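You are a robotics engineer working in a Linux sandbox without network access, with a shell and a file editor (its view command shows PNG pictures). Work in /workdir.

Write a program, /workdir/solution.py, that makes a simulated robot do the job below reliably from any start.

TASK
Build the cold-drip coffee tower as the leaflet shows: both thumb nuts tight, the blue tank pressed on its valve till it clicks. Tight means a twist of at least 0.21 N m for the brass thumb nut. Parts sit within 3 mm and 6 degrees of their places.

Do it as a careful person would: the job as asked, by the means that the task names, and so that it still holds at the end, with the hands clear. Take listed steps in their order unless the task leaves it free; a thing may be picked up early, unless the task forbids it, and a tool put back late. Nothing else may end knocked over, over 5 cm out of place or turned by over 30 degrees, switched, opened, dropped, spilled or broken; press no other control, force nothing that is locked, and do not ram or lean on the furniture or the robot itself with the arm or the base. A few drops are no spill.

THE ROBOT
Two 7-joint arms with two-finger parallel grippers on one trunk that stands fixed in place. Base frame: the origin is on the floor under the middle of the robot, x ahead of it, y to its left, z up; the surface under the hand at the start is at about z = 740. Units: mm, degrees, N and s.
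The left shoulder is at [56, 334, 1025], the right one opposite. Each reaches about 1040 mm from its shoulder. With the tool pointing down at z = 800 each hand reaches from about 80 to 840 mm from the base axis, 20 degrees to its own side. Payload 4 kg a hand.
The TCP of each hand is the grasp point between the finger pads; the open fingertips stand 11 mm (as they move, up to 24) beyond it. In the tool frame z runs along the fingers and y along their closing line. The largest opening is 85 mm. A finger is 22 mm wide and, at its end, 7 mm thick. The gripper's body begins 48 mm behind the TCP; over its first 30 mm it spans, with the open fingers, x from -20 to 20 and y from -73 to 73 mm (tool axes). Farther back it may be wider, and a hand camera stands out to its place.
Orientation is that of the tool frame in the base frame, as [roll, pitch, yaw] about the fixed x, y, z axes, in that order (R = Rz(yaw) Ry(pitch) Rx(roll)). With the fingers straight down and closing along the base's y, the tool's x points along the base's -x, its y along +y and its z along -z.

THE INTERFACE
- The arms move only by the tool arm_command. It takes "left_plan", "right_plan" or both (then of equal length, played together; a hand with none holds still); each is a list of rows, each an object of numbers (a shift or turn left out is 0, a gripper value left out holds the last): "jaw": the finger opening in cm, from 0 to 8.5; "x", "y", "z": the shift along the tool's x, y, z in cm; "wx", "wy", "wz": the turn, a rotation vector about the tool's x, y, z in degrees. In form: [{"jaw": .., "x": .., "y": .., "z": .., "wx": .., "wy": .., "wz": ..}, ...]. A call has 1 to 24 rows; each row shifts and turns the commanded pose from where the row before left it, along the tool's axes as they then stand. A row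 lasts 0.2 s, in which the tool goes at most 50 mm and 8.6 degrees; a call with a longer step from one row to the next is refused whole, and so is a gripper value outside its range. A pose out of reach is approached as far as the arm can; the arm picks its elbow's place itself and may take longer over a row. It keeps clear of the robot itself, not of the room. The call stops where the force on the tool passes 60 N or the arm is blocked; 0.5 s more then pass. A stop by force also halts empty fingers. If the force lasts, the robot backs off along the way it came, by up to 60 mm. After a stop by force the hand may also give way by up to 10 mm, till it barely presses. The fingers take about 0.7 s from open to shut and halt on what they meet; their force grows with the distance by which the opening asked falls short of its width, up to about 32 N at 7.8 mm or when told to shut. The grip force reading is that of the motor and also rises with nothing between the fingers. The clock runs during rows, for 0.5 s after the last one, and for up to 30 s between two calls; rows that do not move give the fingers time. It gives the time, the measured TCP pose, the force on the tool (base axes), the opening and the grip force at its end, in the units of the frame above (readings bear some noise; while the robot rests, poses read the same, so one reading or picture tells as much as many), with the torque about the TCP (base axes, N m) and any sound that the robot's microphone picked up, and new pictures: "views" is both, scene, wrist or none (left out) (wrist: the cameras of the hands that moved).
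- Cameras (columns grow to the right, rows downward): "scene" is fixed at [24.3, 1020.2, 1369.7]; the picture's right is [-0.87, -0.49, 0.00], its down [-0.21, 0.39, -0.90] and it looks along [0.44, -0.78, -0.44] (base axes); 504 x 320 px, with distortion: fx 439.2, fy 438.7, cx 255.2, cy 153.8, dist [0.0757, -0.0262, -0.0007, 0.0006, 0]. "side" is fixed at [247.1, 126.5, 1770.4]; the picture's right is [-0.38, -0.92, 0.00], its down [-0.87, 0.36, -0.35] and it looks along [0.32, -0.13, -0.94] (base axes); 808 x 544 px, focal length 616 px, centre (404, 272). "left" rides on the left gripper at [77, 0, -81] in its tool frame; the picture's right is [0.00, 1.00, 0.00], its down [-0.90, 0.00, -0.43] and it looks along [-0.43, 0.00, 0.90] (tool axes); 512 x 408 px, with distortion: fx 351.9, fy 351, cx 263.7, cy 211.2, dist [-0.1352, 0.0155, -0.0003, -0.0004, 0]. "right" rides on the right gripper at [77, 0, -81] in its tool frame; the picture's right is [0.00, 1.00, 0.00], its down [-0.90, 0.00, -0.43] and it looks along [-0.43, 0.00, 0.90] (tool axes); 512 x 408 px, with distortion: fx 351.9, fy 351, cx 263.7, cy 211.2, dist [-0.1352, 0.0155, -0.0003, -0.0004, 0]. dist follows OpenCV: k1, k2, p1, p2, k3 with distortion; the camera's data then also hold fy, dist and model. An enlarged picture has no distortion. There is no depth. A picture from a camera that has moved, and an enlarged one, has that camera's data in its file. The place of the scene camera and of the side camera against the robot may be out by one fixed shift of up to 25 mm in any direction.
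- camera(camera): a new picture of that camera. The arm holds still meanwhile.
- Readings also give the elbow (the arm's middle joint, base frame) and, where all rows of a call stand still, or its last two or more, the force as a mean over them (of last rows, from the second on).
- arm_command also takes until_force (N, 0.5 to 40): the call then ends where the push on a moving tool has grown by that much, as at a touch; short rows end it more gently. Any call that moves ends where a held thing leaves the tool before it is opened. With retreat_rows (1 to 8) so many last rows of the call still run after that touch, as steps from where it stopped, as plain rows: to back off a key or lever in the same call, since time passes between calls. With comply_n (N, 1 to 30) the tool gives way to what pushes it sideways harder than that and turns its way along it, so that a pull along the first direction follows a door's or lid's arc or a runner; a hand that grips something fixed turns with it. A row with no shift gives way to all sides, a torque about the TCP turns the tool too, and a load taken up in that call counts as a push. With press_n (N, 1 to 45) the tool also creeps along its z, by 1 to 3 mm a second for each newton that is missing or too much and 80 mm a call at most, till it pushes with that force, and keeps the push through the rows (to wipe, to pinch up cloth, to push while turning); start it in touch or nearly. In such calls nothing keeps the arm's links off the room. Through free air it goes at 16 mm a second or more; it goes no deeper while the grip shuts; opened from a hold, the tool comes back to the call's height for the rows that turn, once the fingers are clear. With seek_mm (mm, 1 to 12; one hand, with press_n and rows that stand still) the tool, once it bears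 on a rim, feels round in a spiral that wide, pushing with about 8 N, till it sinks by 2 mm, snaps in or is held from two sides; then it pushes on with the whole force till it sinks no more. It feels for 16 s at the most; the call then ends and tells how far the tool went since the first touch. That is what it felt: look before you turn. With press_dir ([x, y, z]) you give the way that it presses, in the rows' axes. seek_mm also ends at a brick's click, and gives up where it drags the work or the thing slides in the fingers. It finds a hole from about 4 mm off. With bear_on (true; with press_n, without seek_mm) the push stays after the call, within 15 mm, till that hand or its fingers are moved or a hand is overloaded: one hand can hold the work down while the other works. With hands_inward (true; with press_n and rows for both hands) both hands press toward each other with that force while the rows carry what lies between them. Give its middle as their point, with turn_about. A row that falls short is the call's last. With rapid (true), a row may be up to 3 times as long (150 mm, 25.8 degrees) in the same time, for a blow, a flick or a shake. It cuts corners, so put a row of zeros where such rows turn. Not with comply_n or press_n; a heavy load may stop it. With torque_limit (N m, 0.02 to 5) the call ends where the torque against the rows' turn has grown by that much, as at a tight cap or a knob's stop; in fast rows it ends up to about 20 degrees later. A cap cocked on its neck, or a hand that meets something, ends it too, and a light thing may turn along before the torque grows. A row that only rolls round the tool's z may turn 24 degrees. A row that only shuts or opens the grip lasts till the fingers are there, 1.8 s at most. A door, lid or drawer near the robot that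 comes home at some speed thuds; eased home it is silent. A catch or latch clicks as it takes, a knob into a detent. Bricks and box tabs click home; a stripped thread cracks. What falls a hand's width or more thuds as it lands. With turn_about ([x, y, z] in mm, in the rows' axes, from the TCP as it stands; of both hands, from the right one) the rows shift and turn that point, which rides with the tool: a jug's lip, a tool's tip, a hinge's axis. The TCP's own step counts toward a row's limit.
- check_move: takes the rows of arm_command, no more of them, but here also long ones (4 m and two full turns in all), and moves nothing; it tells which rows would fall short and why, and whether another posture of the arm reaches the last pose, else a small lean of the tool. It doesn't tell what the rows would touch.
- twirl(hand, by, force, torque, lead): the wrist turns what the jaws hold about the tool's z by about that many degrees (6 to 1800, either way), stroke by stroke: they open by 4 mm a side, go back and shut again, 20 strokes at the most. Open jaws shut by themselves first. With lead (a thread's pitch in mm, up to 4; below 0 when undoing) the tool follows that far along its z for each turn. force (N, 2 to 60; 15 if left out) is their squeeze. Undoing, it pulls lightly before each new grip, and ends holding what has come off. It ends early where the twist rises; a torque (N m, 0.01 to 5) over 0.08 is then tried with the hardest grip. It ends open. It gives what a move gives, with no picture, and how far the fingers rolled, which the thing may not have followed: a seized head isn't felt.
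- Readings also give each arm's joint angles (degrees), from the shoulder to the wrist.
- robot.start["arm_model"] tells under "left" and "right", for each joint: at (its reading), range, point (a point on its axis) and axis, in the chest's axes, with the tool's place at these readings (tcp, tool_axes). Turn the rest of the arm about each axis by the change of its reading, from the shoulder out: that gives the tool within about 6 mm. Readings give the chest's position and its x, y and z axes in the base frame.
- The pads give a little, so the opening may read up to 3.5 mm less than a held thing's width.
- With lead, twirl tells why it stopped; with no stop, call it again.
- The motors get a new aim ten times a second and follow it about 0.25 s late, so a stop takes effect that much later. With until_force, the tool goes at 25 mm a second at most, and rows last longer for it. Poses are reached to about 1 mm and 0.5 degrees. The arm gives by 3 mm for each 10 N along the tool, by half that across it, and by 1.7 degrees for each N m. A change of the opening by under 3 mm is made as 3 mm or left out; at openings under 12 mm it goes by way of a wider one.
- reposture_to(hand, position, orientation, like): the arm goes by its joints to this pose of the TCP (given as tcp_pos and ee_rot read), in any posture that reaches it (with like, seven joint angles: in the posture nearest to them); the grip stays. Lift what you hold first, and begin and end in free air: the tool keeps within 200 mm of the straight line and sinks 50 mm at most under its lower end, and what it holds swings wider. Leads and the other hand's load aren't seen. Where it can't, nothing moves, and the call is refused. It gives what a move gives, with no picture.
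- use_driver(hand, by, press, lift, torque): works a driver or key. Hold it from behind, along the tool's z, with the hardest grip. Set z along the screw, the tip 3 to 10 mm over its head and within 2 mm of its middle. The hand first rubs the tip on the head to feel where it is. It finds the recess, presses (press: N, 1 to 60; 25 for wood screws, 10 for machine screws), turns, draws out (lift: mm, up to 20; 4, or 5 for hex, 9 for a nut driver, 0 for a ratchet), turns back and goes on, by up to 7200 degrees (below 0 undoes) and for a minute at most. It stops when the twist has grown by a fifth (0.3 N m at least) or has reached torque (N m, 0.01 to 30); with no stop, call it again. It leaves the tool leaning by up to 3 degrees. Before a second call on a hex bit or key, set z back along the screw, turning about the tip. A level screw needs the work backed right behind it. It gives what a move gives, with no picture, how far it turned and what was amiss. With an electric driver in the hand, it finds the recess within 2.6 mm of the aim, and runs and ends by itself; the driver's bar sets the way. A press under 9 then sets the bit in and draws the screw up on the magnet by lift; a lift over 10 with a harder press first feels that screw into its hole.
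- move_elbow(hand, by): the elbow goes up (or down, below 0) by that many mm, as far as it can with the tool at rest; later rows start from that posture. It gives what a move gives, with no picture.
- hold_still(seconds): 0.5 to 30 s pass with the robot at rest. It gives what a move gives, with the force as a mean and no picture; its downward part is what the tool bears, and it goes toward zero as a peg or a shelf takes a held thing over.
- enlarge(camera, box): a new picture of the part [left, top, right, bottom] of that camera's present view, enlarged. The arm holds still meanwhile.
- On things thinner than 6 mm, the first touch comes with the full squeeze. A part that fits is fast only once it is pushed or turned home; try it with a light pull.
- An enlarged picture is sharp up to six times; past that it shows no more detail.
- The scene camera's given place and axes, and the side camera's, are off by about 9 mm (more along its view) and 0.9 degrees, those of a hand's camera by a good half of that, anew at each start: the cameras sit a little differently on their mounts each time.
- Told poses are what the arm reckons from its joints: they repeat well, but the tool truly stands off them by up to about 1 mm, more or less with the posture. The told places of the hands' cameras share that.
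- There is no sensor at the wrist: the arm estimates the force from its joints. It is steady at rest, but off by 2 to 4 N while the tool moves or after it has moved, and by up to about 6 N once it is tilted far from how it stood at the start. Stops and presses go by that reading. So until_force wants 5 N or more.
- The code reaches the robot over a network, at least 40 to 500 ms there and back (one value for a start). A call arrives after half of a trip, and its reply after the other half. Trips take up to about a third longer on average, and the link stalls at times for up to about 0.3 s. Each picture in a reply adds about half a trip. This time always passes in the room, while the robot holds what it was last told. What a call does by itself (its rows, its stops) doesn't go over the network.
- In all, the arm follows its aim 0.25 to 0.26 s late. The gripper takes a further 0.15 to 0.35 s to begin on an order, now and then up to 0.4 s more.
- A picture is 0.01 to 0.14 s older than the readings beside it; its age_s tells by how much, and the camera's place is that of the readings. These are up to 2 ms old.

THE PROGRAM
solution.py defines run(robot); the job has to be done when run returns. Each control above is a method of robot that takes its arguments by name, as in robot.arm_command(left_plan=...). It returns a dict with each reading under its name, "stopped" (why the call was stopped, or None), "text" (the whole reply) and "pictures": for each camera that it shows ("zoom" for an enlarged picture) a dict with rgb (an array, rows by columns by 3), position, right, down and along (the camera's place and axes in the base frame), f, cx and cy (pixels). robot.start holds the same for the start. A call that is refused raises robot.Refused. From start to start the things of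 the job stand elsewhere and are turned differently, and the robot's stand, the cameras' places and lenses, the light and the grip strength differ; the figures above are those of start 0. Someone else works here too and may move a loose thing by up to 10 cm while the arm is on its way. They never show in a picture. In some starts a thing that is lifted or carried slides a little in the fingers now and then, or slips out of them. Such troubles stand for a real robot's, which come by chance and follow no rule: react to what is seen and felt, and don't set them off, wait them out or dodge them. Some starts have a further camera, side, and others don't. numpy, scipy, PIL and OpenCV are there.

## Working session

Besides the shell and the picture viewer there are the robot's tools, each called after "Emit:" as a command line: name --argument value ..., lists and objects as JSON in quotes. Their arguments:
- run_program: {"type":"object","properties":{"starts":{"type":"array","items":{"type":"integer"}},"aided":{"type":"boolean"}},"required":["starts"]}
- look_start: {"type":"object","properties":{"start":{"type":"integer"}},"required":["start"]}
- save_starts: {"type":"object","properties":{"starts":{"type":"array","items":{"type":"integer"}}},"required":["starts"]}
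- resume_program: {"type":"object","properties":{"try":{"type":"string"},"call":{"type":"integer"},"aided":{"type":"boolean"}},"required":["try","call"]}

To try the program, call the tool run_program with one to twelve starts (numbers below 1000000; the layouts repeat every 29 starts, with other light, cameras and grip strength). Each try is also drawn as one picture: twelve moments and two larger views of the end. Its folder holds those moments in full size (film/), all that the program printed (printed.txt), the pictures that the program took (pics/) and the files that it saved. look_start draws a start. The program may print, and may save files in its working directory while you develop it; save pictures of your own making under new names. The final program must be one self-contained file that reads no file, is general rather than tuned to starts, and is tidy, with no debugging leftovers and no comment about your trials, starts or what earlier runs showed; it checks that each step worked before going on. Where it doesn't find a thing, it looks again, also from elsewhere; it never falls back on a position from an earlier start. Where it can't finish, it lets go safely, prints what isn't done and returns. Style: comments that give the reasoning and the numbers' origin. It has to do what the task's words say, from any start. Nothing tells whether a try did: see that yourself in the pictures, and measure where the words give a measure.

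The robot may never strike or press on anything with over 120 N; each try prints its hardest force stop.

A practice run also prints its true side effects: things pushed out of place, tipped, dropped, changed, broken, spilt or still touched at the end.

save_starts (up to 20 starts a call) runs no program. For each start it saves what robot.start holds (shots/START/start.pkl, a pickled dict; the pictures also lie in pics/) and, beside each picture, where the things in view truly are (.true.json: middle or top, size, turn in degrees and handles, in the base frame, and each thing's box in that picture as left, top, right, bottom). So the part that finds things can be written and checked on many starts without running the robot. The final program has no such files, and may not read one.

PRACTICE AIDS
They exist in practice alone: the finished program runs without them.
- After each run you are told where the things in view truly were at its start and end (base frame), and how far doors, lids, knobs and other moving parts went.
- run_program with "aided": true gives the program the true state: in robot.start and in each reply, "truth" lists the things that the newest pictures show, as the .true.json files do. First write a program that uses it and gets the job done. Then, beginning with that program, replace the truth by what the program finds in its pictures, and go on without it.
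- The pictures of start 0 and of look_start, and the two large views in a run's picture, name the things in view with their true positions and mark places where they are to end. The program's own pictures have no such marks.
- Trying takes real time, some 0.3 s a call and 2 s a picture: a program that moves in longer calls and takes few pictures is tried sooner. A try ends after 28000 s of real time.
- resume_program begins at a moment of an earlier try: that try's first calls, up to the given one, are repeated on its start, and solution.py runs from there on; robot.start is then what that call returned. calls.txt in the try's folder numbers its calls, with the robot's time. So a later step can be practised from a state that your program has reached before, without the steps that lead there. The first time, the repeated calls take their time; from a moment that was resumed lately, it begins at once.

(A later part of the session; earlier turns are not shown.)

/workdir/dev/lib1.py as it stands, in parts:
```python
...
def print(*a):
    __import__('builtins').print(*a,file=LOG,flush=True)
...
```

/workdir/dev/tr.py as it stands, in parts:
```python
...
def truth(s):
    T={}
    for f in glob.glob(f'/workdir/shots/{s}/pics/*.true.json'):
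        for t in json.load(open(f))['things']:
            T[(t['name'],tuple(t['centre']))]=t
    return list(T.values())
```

View /workdir/pics/a.png

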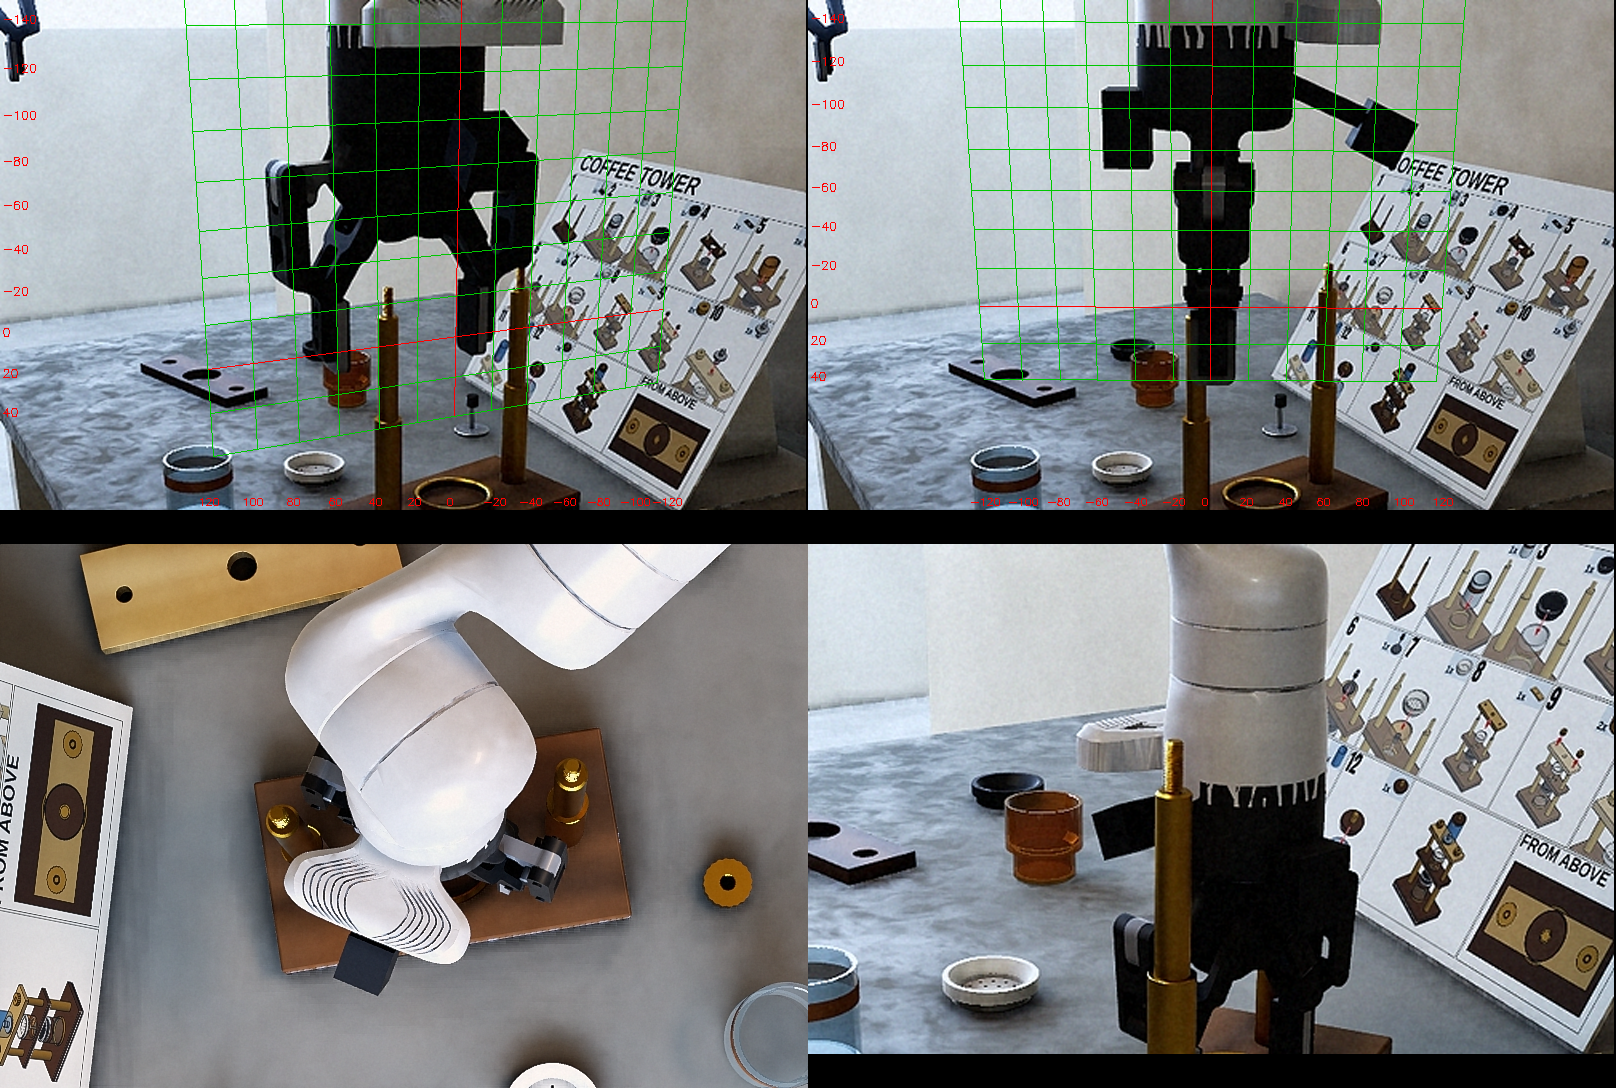

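```bash
cd /workdir; ls; ls dev runs shots | head -80; cat dev/lib1.py
```

```text
dev
mont.py
mv.py
pics
runs
shots
show_truth.py
solution.py
start0
dev:
cal7.pkl
e1.py
e2.py
e3.py
e4.py
e5.py
e6.py
lib0.py
lib1.py
meas.py
meas2.py
tr.py

runs:
002_start0
003_start0
004_start3
005_start11
005_start3
006_start7
007_start7
008_start7
009_start9

shots:
0
1
10
11
12
13
14
15
16
17
18
19
2
3
4
5
6
7
8
9
import numpy as np, pickle, time
from scipy.spatial.transform import Rotation as Rot
LOG=open('log.txt','w') if __import__('os').path.exists('.link') else None
def print(*a):
    __import__('builtins').print(*a,file=LOG,flush=True)
def rot(rpy): return Rot.from_euler('xyz',rpy,degrees=True).as_matrix()
def Rz(a): return Rot.from_euler('z',a,degrees=True).as_matrix()
def Ry(a): return Rot.from_euler('y',a,degrees=True).as_matrix()
def Rx(a): return Rot.from_euler('x',a,degrees=True).as_matrix()
DOWN=np.diag([1.,-1,-1])
def tool(az=0,pitch=0): return Rz(az)@DOWN@Ry(pitch)
def wrap(a): return (a+180)%360-180
SH={'left':np.array([56,334,1025.]),'right':np.array([56,-334,1025.])}
def outward(h,p): return np.degrees(np.arctan2(p[1]-SH[h][1],p[0]-SH[h][0]))+(-12 if h=='left' else 12)
def tip(w): return float(np.interp(w,[0,10,28,40,57,70,85],[24.3,24.3,23.5,22.3,19.5,16,11]))
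def project(pic,P):
    P=np.atleast_2d(P)-pic['position']
    x=P@np.array(pic['right']);y=P@np.array(pic['down']);z=P@np.array(pic['along'])
    x,y=x/z,y/z
    if 'dist' in pic:
        k1,k2,p1,p2,k3=pic['dist']; r2=x*x+y*y; g=1+k1*r2+k2*r2**2+k3*r2**3
        x,y=x*g+2*p1*x*y+p2*(r2+2*x*x),y*g+p1*(r2+2*y*y)+2*p2*x*y
    return np.stack([pic['f']*x+pic['cx'],pic.get('fy',pic['f'])*y+pic['cy']],1)
class B:
    def __init__(s,robot):
        s.r=robot; s.last=robot.start; s.out=[]; s.T={}
        s.note(robot.start); s.cmd={h:s.pose(h) for h in SH}
    def note(s,r):
        k=0
        for t in r.get('truth',[]):
            n=t['name']
            if 'nut' in n:
                old=[m for m in ('nut0','nut1') if m in s.T]
                if len(old)<2: n='nut%d'%len(old)
                else: n=min(old,key=lambda m:np.linalg.norm(np.array(s.T[m]['centre'])-t['centre']))
            else: n={'dark shelf board':'dark','pale shelf board':'pale'}.get(n,n.split()[-1])
            s.T[n]=t
    def call(s,name,**k):
        r=getattr(s.r,name)(**k)
        if 'left_tcp_pos' in r: s.last={**s.last,**r}
        s.note(r)
        return r
    def pose(s,h): return np.array(s.last[h+'_tcp_pos']),rot(s.last[h+'_ee_rot'])
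    def azp(s,h):
        p,R=s.pose(h); az=np.degrees(np.arctan2(R[0,1],-R[1,1]))
        L=(Rz(az)@DOWN).T@R; pitch=np.degrees(np.arctan2(L[0,2],L[2,2]))
        phi=-s.last[h+'_joint angles'][6]*(1 if h=='left' else -1)
        o=outward(h,p)+phi
        return o+wrap(az-o),pitch
    def rows(s,h,p1,az1,pi1,step=45,ang=8):
        p0,R0=s.cmd[h]; az0,pi0=s.azp(h)
        if az1 is None: az1=az0
        else:
            o=outward(h,p1); az1=o+wrap(az1-o)
        if pi1 is None: pi1=pi0
        n=int(max(1,np.ceil(np.linalg.norm(p1-p0)/step),np.ceil(np.hypot(az1-az0,pi1-pi0)/ang)))
        out=[];p,R=p0,R0
        for i in range(1,n+1):
            t=i/n; pn=p0+(p1-p0)*t; Rn=tool(az0+(az1-az0)*t,pi0+(pi1-pi0)*t)
            d=R.T@(pn-p)/10; w=Rot.from_matrix(R.T@Rn).as_rotvec(degrees=True)
            out.append(dict(zip(['x','y','z','wx','wy','wz'],map(float,[*d,*w])))); p,R=pn,Rn
        return out,R
    def go(s,h,p,az=None,pitch=None,jaw=None,step=45,ang=8,q=False,**k):
        p=np.array(p,float)
        rows,R=s.rows(h,p,az,pitch,step,ang)
        if jaw is not None: rows[0]['jaw']=jaw/10
        while rows:
            r=s.call('arm_command',**{h+'_plan':rows[:24]},**k); rows=rows[24:]
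            if r['stopped']: print('STOP',r['stopped']); break
        p1,R1=s.pose(h)
        s.cmd[h]=(p,R) if not r['stopped'] and np.linalg.norm(p1-p)<5 else (p1,R1)
        if not q: print(h,'go',p.round(1),'err',(p1-p).round(1),Rot.from_matrix(R1@R.T).as_rotvec(degrees=True).round(2),'F',r[h+'_contact_force'],'t',r['time'],'w',r[h+'_width'],r[h+'_joint angles'],s.sound(r))
        return r
    def sound(s,r): return [l for l in r['text'].split('\n') if not l.startswith(('left_','right_','time','chest','left joints','right joints'))]
    def jaw(s,h,w):
        r=s.call('arm_command',**{h+'_plan':[dict(jaw=w/10)]})
        print(h,'jaw',w,'->',r[h+'_width'],r[h+'_finger_force'],'F',r[h+'_contact_force'],r[h+'_tcp_pos'],'t',r['time'],s.sound(r)); return r
    def campic(s,cam):
        if cam in ('scene','side'): return s.r.start['pictures'][cam]
        p,R=s.pose(cam); pic=dict(s.r.start['pictures'][cam])
        p0,R0=np.array(s.r.start[cam+'_tcp_pos']),rot(s.r.start[cam+'_ee_rot'])
        M=R@R0.T
        pic['position']=p+M@(pic['position']-p0)
        for k in ('right','down','along'): pic[k]=M@pic[k]
        return pic
    def zoom(s,cam,P,half,tag=''):
        pic=s.campic(cam); H,W=pic['rgb'].shape[:2]
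        u=project(pic,np.array(P,float))[0]; d=(np.array(P)-pic['position'])@pic['along']
        hh=min(H/2,max(H/12,half*pic['f']/d)); hw=hh*W/H
        u=np.clip(u,[hw,hh],[W-hw,H-hh])
        r=s.call('enlarge',camera=cam,box=[float(u[0]-hw),float(u[1]-hh),float(u[0]+hw),float(u[1]+hh)])
        s.out.append(dict(tag=tag,cam=cam,pic=r['pictures']['zoom'],left=s.pose('left'),right=s.pose('right'),wl=s.last['left_width'],wr=s.last['right_width'],T=dict(s.T)))
        return r
    def save(s): pickle.dump(s.out,open('out.pkl','wb'))
def settle(b,h,p,az,pitch,tol=0.3,n=6):
    p=np.array(p,float); R=tool(az,pitch); aim=p.copy(); hist=[]
    for k in range(n):
        p1,R1=b.pose(h); e=p1-p; a=Rot.from_matrix(R1@R.T).as_rotvec(degrees=True)
        hist.append(e.round(1).tolist())
        if np.linalg.norm(e[:2])<tol and abs(e[2])<0.6: break
        if k>0: aim=aim-0.7*e
        o=np.radians(outward(h,p)+135); d=np.array([4*np.cos(o),4*np.sin(o),4])
        r1,_=b.rows(h,aim+d,az+1,pitch); keep=b.cmd[h]; b.cmd[h]=(aim+d,_)
        r2,R2=b.rows(h,aim,az,pitch); b.cmd[h]=(aim,R2)
        b.call('arm_command',**{h+'_plan':r1+[{}]+r2})
    b.cmd[h]=(p,R); print("settle",hist[1:],a.round(2))
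def show(b,*names):
    b.call('camera',camera='side')
    for n in names: print('   T',n,b.T[n]['centre'],b.T[n]['yaw'],b.T[n]['tilt'],b.T[n]['foot_top_z'])
```

```bash
cd /workdir; cat dev/meas2.py; cat dev/tr.py; cat dev/e5.py | head -120
```

```text
from meas import *
from scipy.ndimage import maximum_filter
from scipy.optimize import minimize
x,names=pickle.load(open('/workdir/dev/cal7.pkl','rb'))
cal=np.r_[x[6:12],0]
def score(os_,P,Tn,sig=0):
    S=0;n=0
    for o in os_:
        if 'gx' not in o: o['gx']=cv2.Sobel(o['L'],-1,1,0)/4; o['gy']=cv2.Sobel(o['L'],-1,0,1)/4
        q=proj(o,P,cal).astype(np.float32); t=proj(o,P+Tn*0.1,cal)-q; t/=np.linalg.norm(t,axis=-1,keepdims=True)
        a=cv2.remap(o['gx'],q[...,0],q[...,1],1); b=cv2.remap(o['gy'],q[...,0],q[...,1],1)
        g=np.linalg.norm(a*t[...,1:]-b*t[...,:1],axis=2)-np.linalg.norm(a*t[...,:1]+b*t[...,1:],axis=2)*1.5
        g=np.maximum(g,0); S=S+(g/(g+0.06)).mean(1)
    return S/len(os_)
Tn=np.stack([-np.sin(th),np.cos(th),0*th],-1)
def findc(os_,c,r,z,w=3):
    d=np.stack(np.meshgrid(np.arange(-w,w,.125),np.arange(-w,w,.125)),-1).reshape(-1,2)
    P=circ(c,r,z)[None]+np.c_[d,0*d[:,0]][:,None]
    S=score(os_,P,Tn); return c+d[S.argmax()],S.max()
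def rz(os_,c,rs,zs,k=6):
    Acc=np.array([score(os_,np.stack([c[0]+rs[:,None]*np.cos(th),c[1]+rs[:,None]*np.sin(th),740+z+0*rs[:,None]*th],-1),Tn) for z in zs])
    pk=np.argwhere((Acc==maximum_filter(Acc,(7,5)))&(Acc>0.4*Acc.max())); pk=sorted(pk,key=lambda p:-Acc[tuple(p)])[:k]
    return ' '.join(f'({rs[p[1]]:.2f},{zs[p[0]]:.1f}):{Acc[tuple(p)]:.2f}' for p in pk)
T=out[-1]['T']
for n,rm,re in (('pale',8.3,5),('dark',22.5,9)):
    os_=[o for k,o in enumerate(out) if o['tag']==n and k!=78]
    c=np.array(T[n]['centre'][:2]);a=np.radians(T[n]['yaw']);u=np.array([np.cos(a),np.sin(a)])
    cs=[]
    for s,r in ((-70,re),(0,rm),(70,re)):
        q,sc=findc(os_,c+s*u,r,12,4); cs.append(q); print(n,q,sc,rz(os_,q,np.arange(2,30,.125),np.arange(11,13.1,.5),3))
    print(np.linalg.norm(cs[0]-cs[2]))
os_=[o for o in out if o['tag']=='base' and o['cam']=='right']
c=np.array(T['base']['centre'][:2]);a=np.radians(T['base']['yaw']);u=np.array([np.cos(a),np.sin(a)]);v=np.array([-u[1],u[0]])
print('ring',rz(os_,c,np.arange(24,40,.125),np.arange(10,35,.25)))
q,sc=findc(os_,c,29.6,26.8); print(q,sc,rz(os_,q,np.arange(24,40,.125),np.arange(10,35,.25)))
po=[o for o in out if o['tag']=='post' and o['cam']=='right']
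for s in (-70,70):
    pp=[o for o in po if np.abs(proj(o,np.r_[c+s*u,945],cal)-[256,205]).max()<150]
    p,sc=findc(pp,c+s*u,3.1,217.7,3); print('post',len(pp),p,sc,rz(pp,p,np.arange(1,12,.125),np.arange(180,222,.25)))
    print('   ',rz(os_,p,np.arange(5,15,.125),np.arange(10,140,.5)))
# plate outline
ss=np.linspace(-0.9,0.9,60)
for ax,bx,L,rng in ((u,v,100,np.arange(50,60,.125)),(v,u,55,np.arange(95,105,.125))):
    zs=np.arange(-1,25,.25); Acc=0
    for sg in (1,-1):
        Acc=Acc+np.array([score(os_,np.concatenate([q+ss[None,:,None]*L*ax+sg*rng[:,None,None]*bx,740+z+np.zeros((len(rng),60,1))],-1),np.r_[ax,0]) for z in zs])
    pk=np.argwhere((Acc==maximum_filter(Acc,(7,5)))); pk=sorted(pk,key=lambda p:-Acc[tuple(p)])[:4]
    print([(rng[p[1]],zs[p[0]],round(Acc[tuple(p)],2)) for p in pk])
import pickle,json,glob,numpy as np
def truth(s):
    T={}
    for f in glob.glob(f'/workdir/shots/{s}/pics/*.true.json'):
        for t in json.load(open(f))['things']:
            T[(t['name'],tuple(t['centre']))]=t
    return list(T.values())
def run(robot):
    b=B(robot); h='right'
    b.go('left',[330,420,1100],-90,q=1)
    r=b.call('reposture_to',hand='right',position=[450,-330,1050],orientation=[180,0,60],like=[0,20,-15,85,0,75,45]); b.cmd[h]=b.pose(h)
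    def pick(c,az,w,zt,op=16):
        b.go(h,[c[0],c[1],1000],az,0,jaw=min(85,w+op),q=1); z=740+zt+tip(w)
        b.go(h,[c[0],c[1],z+10],q=1); settle(b,h,[c[0],c[1],z],az,0)
        b.jaw(h,0); b.go(h,[c[0],c[1],1060],q=1); return z
    def rep(r): print('  ',b.sound(r),r['right_tcp_pos'],r['right_ee_rot'],r['right_contact_force'],r['right_moment'],r['right_width'],r['time'])
    C=np.array([471.1,-130.3]); a=2.6; u=np.array([np.cos(np.radians(a)),np.sin(np.radians(a))])
    z=pick([500,-334.9],83.2,58,2)
    b.go(h,[*C,1060],a,0,q=1); b.go(h,[*C,z+225],q=1); settle(b,h,[*C,z+220],a,0)
    rep(b.go(h,[*C,z+193],until_force=8,step=5,q=1)); b.jaw(h,70); b.go(h,[*C,1060],q=1); show(b,'pale')
    for k,(c,s) in enumerate((([374.9,-245.8],-70),([386.9,-307.8],70))):
        P=C+s*u
        z=pick(c,20,28,3)
        b.go(h,[*P,1060],60,0,q=1); b.go(h,[*P,z+225],q=1); settle(b,h,[*P,z+220],60,0)
        rep(b.go(h,[*P,z+210],until_force=6,step=2,q=1)); show(b,'nut%d'%k)
        b.zoom('scene',[*P,955],20,'nut on')
        for i in range(8):
            r=b.call('twirl',hand=h,by=[500,1800][k],force=15,torque=0.3,lead=1.5); rep(r); b.cmd[h]=b.pose(h)
            show(b,'nut%d'%k); b.zoom('scene',[*P,955],20,'twirl')
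            if 'stopped' in r['text']: break
        show(b,'base'); b.go(h,[*P,1060],q=1)
    b.save()
    P=C-70*u
    b.go(h,[*P,1060],a+90,0,jaw=42,q=1); b.go(h,[*P,740+211+23.5],q=1); b.jaw(h,0)
    for i in range(4): rep(b.go(h,b.cmd[h][0]+[0,0,2],q=1))
    show(b,'base')
    b.go(h,b.cmd[h][0]-[0,0,8],q=1); b.jaw(h,42); b.go(h,[*P,1060],q=1)
    b.go(h,[*C,1060],a,0,jaw=72,q=1); b.go(h,[*C,740+197+19.3],q=1); b.jaw(h,0)
    for i in range(5): rep(b.go(h,b.cmd[h][0]+[0,0,2],q=1))
    show(b,'base')
    if b.T['base']['centre'][2]>850:
        rep(b.go(h,b.cmd[h][0]+[-30,80,0],a+35,step=10,q=1))
    b.go(h,b.cmd[h][0]-[0,0,10],q=1); b.jaw(h,72); b.go(h,b.cmd[h][0]+[0,0,100],q=1); show(b,'base')
```

```bash
cd /workdir; cat dev/meas.py; cat show_truth.py; python3 - <<'E'
import pickle,sys
sys.path.insert(0,'dev')
from tr import truth
import numpy as np
for s in range(20):
    T=truth(s)
    d={}
    for t in T:
        n=t['name']; n={'dark shelf board':'dark','pale shelf board':'pale'}.get(n,n.split()[-1])
        d.setdefault(n,[]).append(t)
    print(s,' '.join(f"{n[:4]}({t['centre'][0]:.0f},{t['centre'][1]:.0f}"+(f",{t['yaw']:.0f}" if n in('base','dark','pale','leaflet') else '')+')' for n in sorted(d) for t in d[n]))
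print(truth(0)[0])
E
```

```text
import sys; sys.path.insert(0,'/workdir/dev')
import numpy as np, pickle, cv2
from scipy.spatial.transform import Rotation as Rot
from scipy.optimize import least_squares
out=pickle.load(open('/workdir/runs/006_start7/out.pkl','rb'))
def proj(o,P,cal):
    p=o['pic']; A=np.array([p['right'],p['down'],p['along']])
    X=((P-p['position'])@A.T-cal[:3])@Rot.from_rotvec(cal[3:6],degrees=True).as_matrix().T
    return X[...,:2]/X[...,2:]*p['f']*(1+cal[6]/100)+[p['cx'],p['cy']]
for o in out:
    o['L']=cv2.GaussianBlur(np.log(o['pic']['rgb'].astype(np.float32)+20),(0,0),1.0)
def prof(o,u,n,W):
    s=np.arange(-W-1,W+1.1,1.0)
    q=(u[:,None]+n[:,None]*s[None,:,None]).astype(np.float32)
    v=cv2.remap(o['L'],q[...,0],q[...,1],cv2.INTER_LINEAR,borderMode=cv2.BORDER_REPLICATE)
    return np.linalg.norm(v[:,2:]-v[:,:-2],axis=2)
th=np.linspace(0,2*np.pi,72,endpoint=False)
def circ(c,r,z,d=0): return np.stack([c[0]+r*np.cos(th+d),c[1]+r*np.sin(th+d),740+z+0*th],1)
def normals(o,c,r,z,cal):
    u=proj(o,circ(c,r,z),cal); t=proj(o,circ(c,r,z,0.01),cal)-u; t/=np.linalg.norm(t,axis=1,keepdims=True)
    return u,np.stack([t[:,1],-t[:,0]],1)
C=dict(funnel=[(28.5,16),(25,16)],cup=[(27,54),(24.5,54)],spreader=[(28,15),(24.5,15)],carafe=[(28,60),(25.5,60)],tank=[(28.5,66),(25.5,66)],nut0=[(4.2,14),(13.6,14)],lid=[(6.5,24),(28.5,12)],valve=[(19,26),(6,42)],filter=[(18,3),(5.5,41)],pale=[(8,12)])
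if __name__=='__main__':
    # coarse: per picture 2D shift of the model
    obs=[]
    for k,o in enumerate(out):
        n=o['tag']
        if n not in C or k==78: continue
        c=o['T'][n]['centre']; cal=np.zeros(7)
        U=[];N=[]
        for r,z in C[n]:
            u,nn=normals(o,c,r,z,cal); U.append(u);N.append(nn)
        U=np.vstack(U);N=np.vstack(N); W=70
        g=prof(o,U,N,W); g=g/(g+0.08); g=cv2.blur(g,(3,1))
        d=np.stack(np.meshgrid(np.arange(-48,49),np.arange(-48,49)),-1).reshape(-1,2)
        S=g[np.arange(len(U))[None],np.round(d@N.T+W).astype(int)].mean(1)
        best=d[S.argmax()]
        P=np.array([c[0],c[1],740+C[n][0][1]])
        obs.append((k,n,proj(o,P,cal)+best))
    names=list(C)
    def res(x):
        r=[]
        for k,n,u in obs:
            o=out[k]; cal=np.r_[x[:6] if o['cam']=='left' else x[6:12],0]; i=names.index(n)
            r.append((proj(o,np.r_[x[12+2*i:14+2*i],740+C[n][0][1]],cal)-u)*330/o['pic']['f'])
        return np.concatenate(r+[x[:12]*0.01])
    x0=np.r_[np.zeros(12),np.concatenate([out[-1]['T'][n]['centre'][:2] for n in names])]
    s=least_squares(res,x0,loss='soft_l1',f_scale=0.3); x=s.x
    np.set_printoptions(precision=2,suppress=True,linewidth=200)
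    print(x[:6],x[6:12]); print((x[12:]-x0[12:]).reshape(-1,2).T); print(np.median(np.abs(s.fun)),np.sort(np.abs(s.fun))[-20:])
    pickle.dump((x,names),open('/workdir/dev/cal7.pkl','wb'))
    ims=[]
    for i,n in enumerate(names):
        c=x[12+2*i:14+2*i]; rs=np.arange(0.5,32,0.125); zs=np.arange(-2,70,0.25)
        Acc=np.zeros((len(zs),len(rs)))
        for k,m,u in obs:
            if m!=n: continue
            o=out[k]; cal=np.r_[x[:6] if o['cam']=='left' else x[6:12],0]
            sh=u-proj(o,np.r_[c,740+C[n][0][1]],cal)
            if np.linalg.norm(sh)*330/o['pic']['f']>1.2: sh*=0
            gx=cv2.Sobel(o['L'],-1,1,0)/4; gy=cv2.Sobel(o['L'],-1,0,1)/4
            for j,z in enumerate(zs):
                P=np.stack([c[0]+rs[:,None]*np.cos(th),c[1]+rs[:,None]*np.sin(th),740+z+0*rs[:,None]*th],-1)
                q=(proj(o,P,cal)+sh).astype(np.float32); t=np.roll(q,1,1)-np.roll(q,-1,1); t/=np.linalg.norm(t,axis=2,keepdims=True)
                a=cv2.remap(gx,q[...,0],q[...,1],1); b=cv2.remap(gy,q[...,0],q[...,1],1)
                g=np.linalg.norm(a*t[...,1:]-b*t[...,:1],axis=2)-np.linalg.norm(a*t[...,:1]+b*t[...,1:],axis=2)*1.5
                g=np.maximum(g,0); Acc[j]+=(g/(g+0.06)).mean(1)
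        Acc/=sum(m==n for k,m,u in obs)
        from scipy.ndimage import maximum_filter
        pk=np.argwhere((Acc==maximum_filter(Acc,(9,7)))&(Acc>0.4*Acc.max())); pk=sorted(pk,key=lambda p:-Acc[tuple(p)])[:9]
        print(n,' '.join(f'({rs[p[1]]:.2f},{zs[p[0]]:.1f}):{Acc[tuple(p)]:.2f}' for p in pk))
        im=cv2.applyColorMap((255*Acc[::-1]/Acc.max()).astype(np.uint8),cv2.COLORMAP_TURBO); im=cv2.resize(im,None,fx=1,fy=2)
        cv2.putText(im,n,(3,14),0,0.5,(255,255,255)); ims.append(im)
    cv2.imwrite('/workdir/pics/a.png',np.vstack([np.hstack(ims[:5]),np.hstack(ims[5:])]))
import json,glob,sys,pickle,os
for s in sorted([int(x) for x in os.listdir('shots')]):
    T={}
    for f in glob.glob(f'shots/{s}/pics/*.true.json'):
        for t in json.load(open(f))['things']:
            T[(t['name'],tuple(t['centre']))]=t
    st=pickle.load(open(f'shots/{s}/start.pkl','rb'))
    print('== start',s, list(st['pictures'].keys()), st['left_tcp_pos'],st['right_tcp_pos'], st['chest position'], st['chest axes'][0])
    for k,t in sorted(T.items()):
        print('   ',t['name'],t['centre'],t['size'],t['yaw'],t['tilt'],t['foot_top_z'], {a:b for a,b in t.items() if a not in ('name','centre','size','yaw','tilt','foot_top_z','box')})
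0 base(585,-19,-89) cara(386,224) cup(502,366) dark(451,26,-74) filt(719,-11) funn(513,252) lid(760,-216) nut(351,-22) nut(417,-168) pale(487,-417,-23) spre(644,321) tank(670,173) valv(562,-254)
1 base(685,-262,96) cara(801,9) cup(556,310) dark(734,131,-161) filt(705,296) funn(465,48) lid(716,-66) nut(598,-62) nut(520,-97) pale(613,-501,-3) spre(571,142) tank(519,-300) valv(567,-394)
2 base(562,-55,-178) cara(612,89) cup(736,33) dark(441,350,-55) filt(672,412) funn(438,160) lid(733,-68) nut(747,-283) nut(394,-105) pale(561,-243,-94) spre(740,234) tank(674,-226) valv(651,-344)
3 base(695,56,-100) cara(519,274) cup(511,88) dark(674,449,-104) filt(821,296) funn(530,402) lid(687,-231) nut(603,-246) nut(485,-34) pale(562,-76,-98) spre(673,246) tank(719,-121) valv(773,-309)
4 base(520,-47,-71) cara(586,114) cup(703,89) dark(547,285,66) filt(676,-52) funn(796,382) lid(460,-237) nut(470,-346) nut(421,-366) pale(702,-317,-94) spre(719,200) tank(657,-169) valv(594,-344)
5 base(729,-75,180) cara(838,141) cup(526,236) dark(695,179,-22) filt(472,130) funn(541,9) lid(691,-353) nut(594,-123) nut(587,-366) pale(802,-294,-96) spre(634,69) tank(707,-580) valv(527,-234)
6 base(648,-9,-152) cara(487,72) cup(405,60) dark(572,210,-101) filt(701,210) funn(471,247) lid(472,-83) nut(391,-5) nut(378,-78) pale(548,-226,-146) spre(713,294) tank(460,-373) valv(632,-353)
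7 base(472,-130,3) cara(571,-12) cup(617,88) dark(712,-62,57) filt(469,215) funn(468,106) lid(575,-520) nut(375,-246) nut(387,-308) pale(501,-335,83) spre(498,307) tank(632,-242) valv(713,-341)
8 base(592,-21,-93) cara(498,334) cup(716,-152) dark(621,199,-98) filt(716,257) funn(514,156) lid(728,-291) nut(477,-94) nut(691,-19) pale(557,-268,-122) spre(670,379) tank(732,49) valv(442,-237)
9 base(617,-44,10) cara(427,61) cup(675,284) dark(552,423,105) filt(749,136) funn(728,458) lid(656,-397) nut(455,-27) nut(468,-229) pale(735,-210,-166) spre(553,104) tank(538,-422) valv(388,-336)
10 base(593,-240,12) cara(411,-209) cup(402,-61) dark(583,90,84) filt(719,381) funn(437,176) lid(675,30) nut(529,-109) nut(707,-380) pale(537,-421,-138) spre(533,322) tank(698,122) valv(400,-310)
11 base(492,-81,84) cara(504,176) cup(534,277) dark(669,83,142) filt(709,-85) funn(500,72) lid(536,-249) nut(554,-339) nut(678,-378) pale(692,-194,15) spre(666,222) tank(834,-299) valv(521,-490)
12 base(564,-34,-174) cara(529,193) cup(615,124) dark(514,287,2) filt(809,300) funn(418,157) lid(415,-306) nut(425,79) nut(393,-35) pale(527,-279,100) spre(769,390) tank(660,-164) valv(431,-168)
13 base(635,8,-90) cara(474,146) cup(506,55) dark(576,242,-97) filt(680,245) funn(757,281) lid(514,-267) nut(499,-192) nut(732,-108) pale(657,-412,129) spre(793,49) tank(490,-31) valv(680,-201)
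14 base(633,-43,-101) cara(771,-125) cup(765,60) dark(546,189,122) filt(930,144) funn(497,9) lid(553,-207) nut(409,-104) nut(444,-287) pale(643,-286,-89) spre(702,240) tank(755,-284) valv(731,-423)
15 base(595,-107,85) cara(739,-46) cup(712,64) dark(594,128,-94) filt(521,95) funn(443,114) lid(524,-319) nut(708,-206) nut(667,-435) pale(455,-148,77) spre(742,205) tank(538,-525) valv(750,-411)
16 base(412,-13,103) cara(426,211) cup(632,239) dark(527,237,-84) filt(757,452) funn(569,443) lid(638,74) nut(674,-130) nut(594,-301) pale(546,-93,97) spre(822,275) tank(543,85) valv(521,-335)
17 base(662,28,3) cara(703,201) cup(636,366) dark(469,265,-98) filt(455,480) funn(616,162) lid(671,-169) nut(431,-138) nut(751,-265) pale(550,-159,-87) spre(606,252) tank(449,26) valv(534,-325)
18 base(635,5,66) cara(424,63) cup(780,-243) dark(521,255,6) filt(776,8) funn(471,-22) lid(560,-171) nut(822,-323) nut(429,-247) pale(665,-338,85) spre(753,201) tank(465,-139) valv(638,-510)
19 base(557,-62,-97) cara(514,165) cup(719,3) dark(667,188,-77) filt(378,257) funn(440,80) lid(677,-102) nut(449,-29) nut(471,-531) pale(605,-426,-118) spre(495,259) tank(431,-119) valv(729,-307)
{'name': 'tower base', 'centre': [585.0, -19.0, 849.0], 'size': [200.0, 110.0, 218.0], 'yaw': -89.0, 'tilt': 0, 'foot_top_z': [740.0, 958.0], 'box': [-19, 178, 104, 329]}
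```

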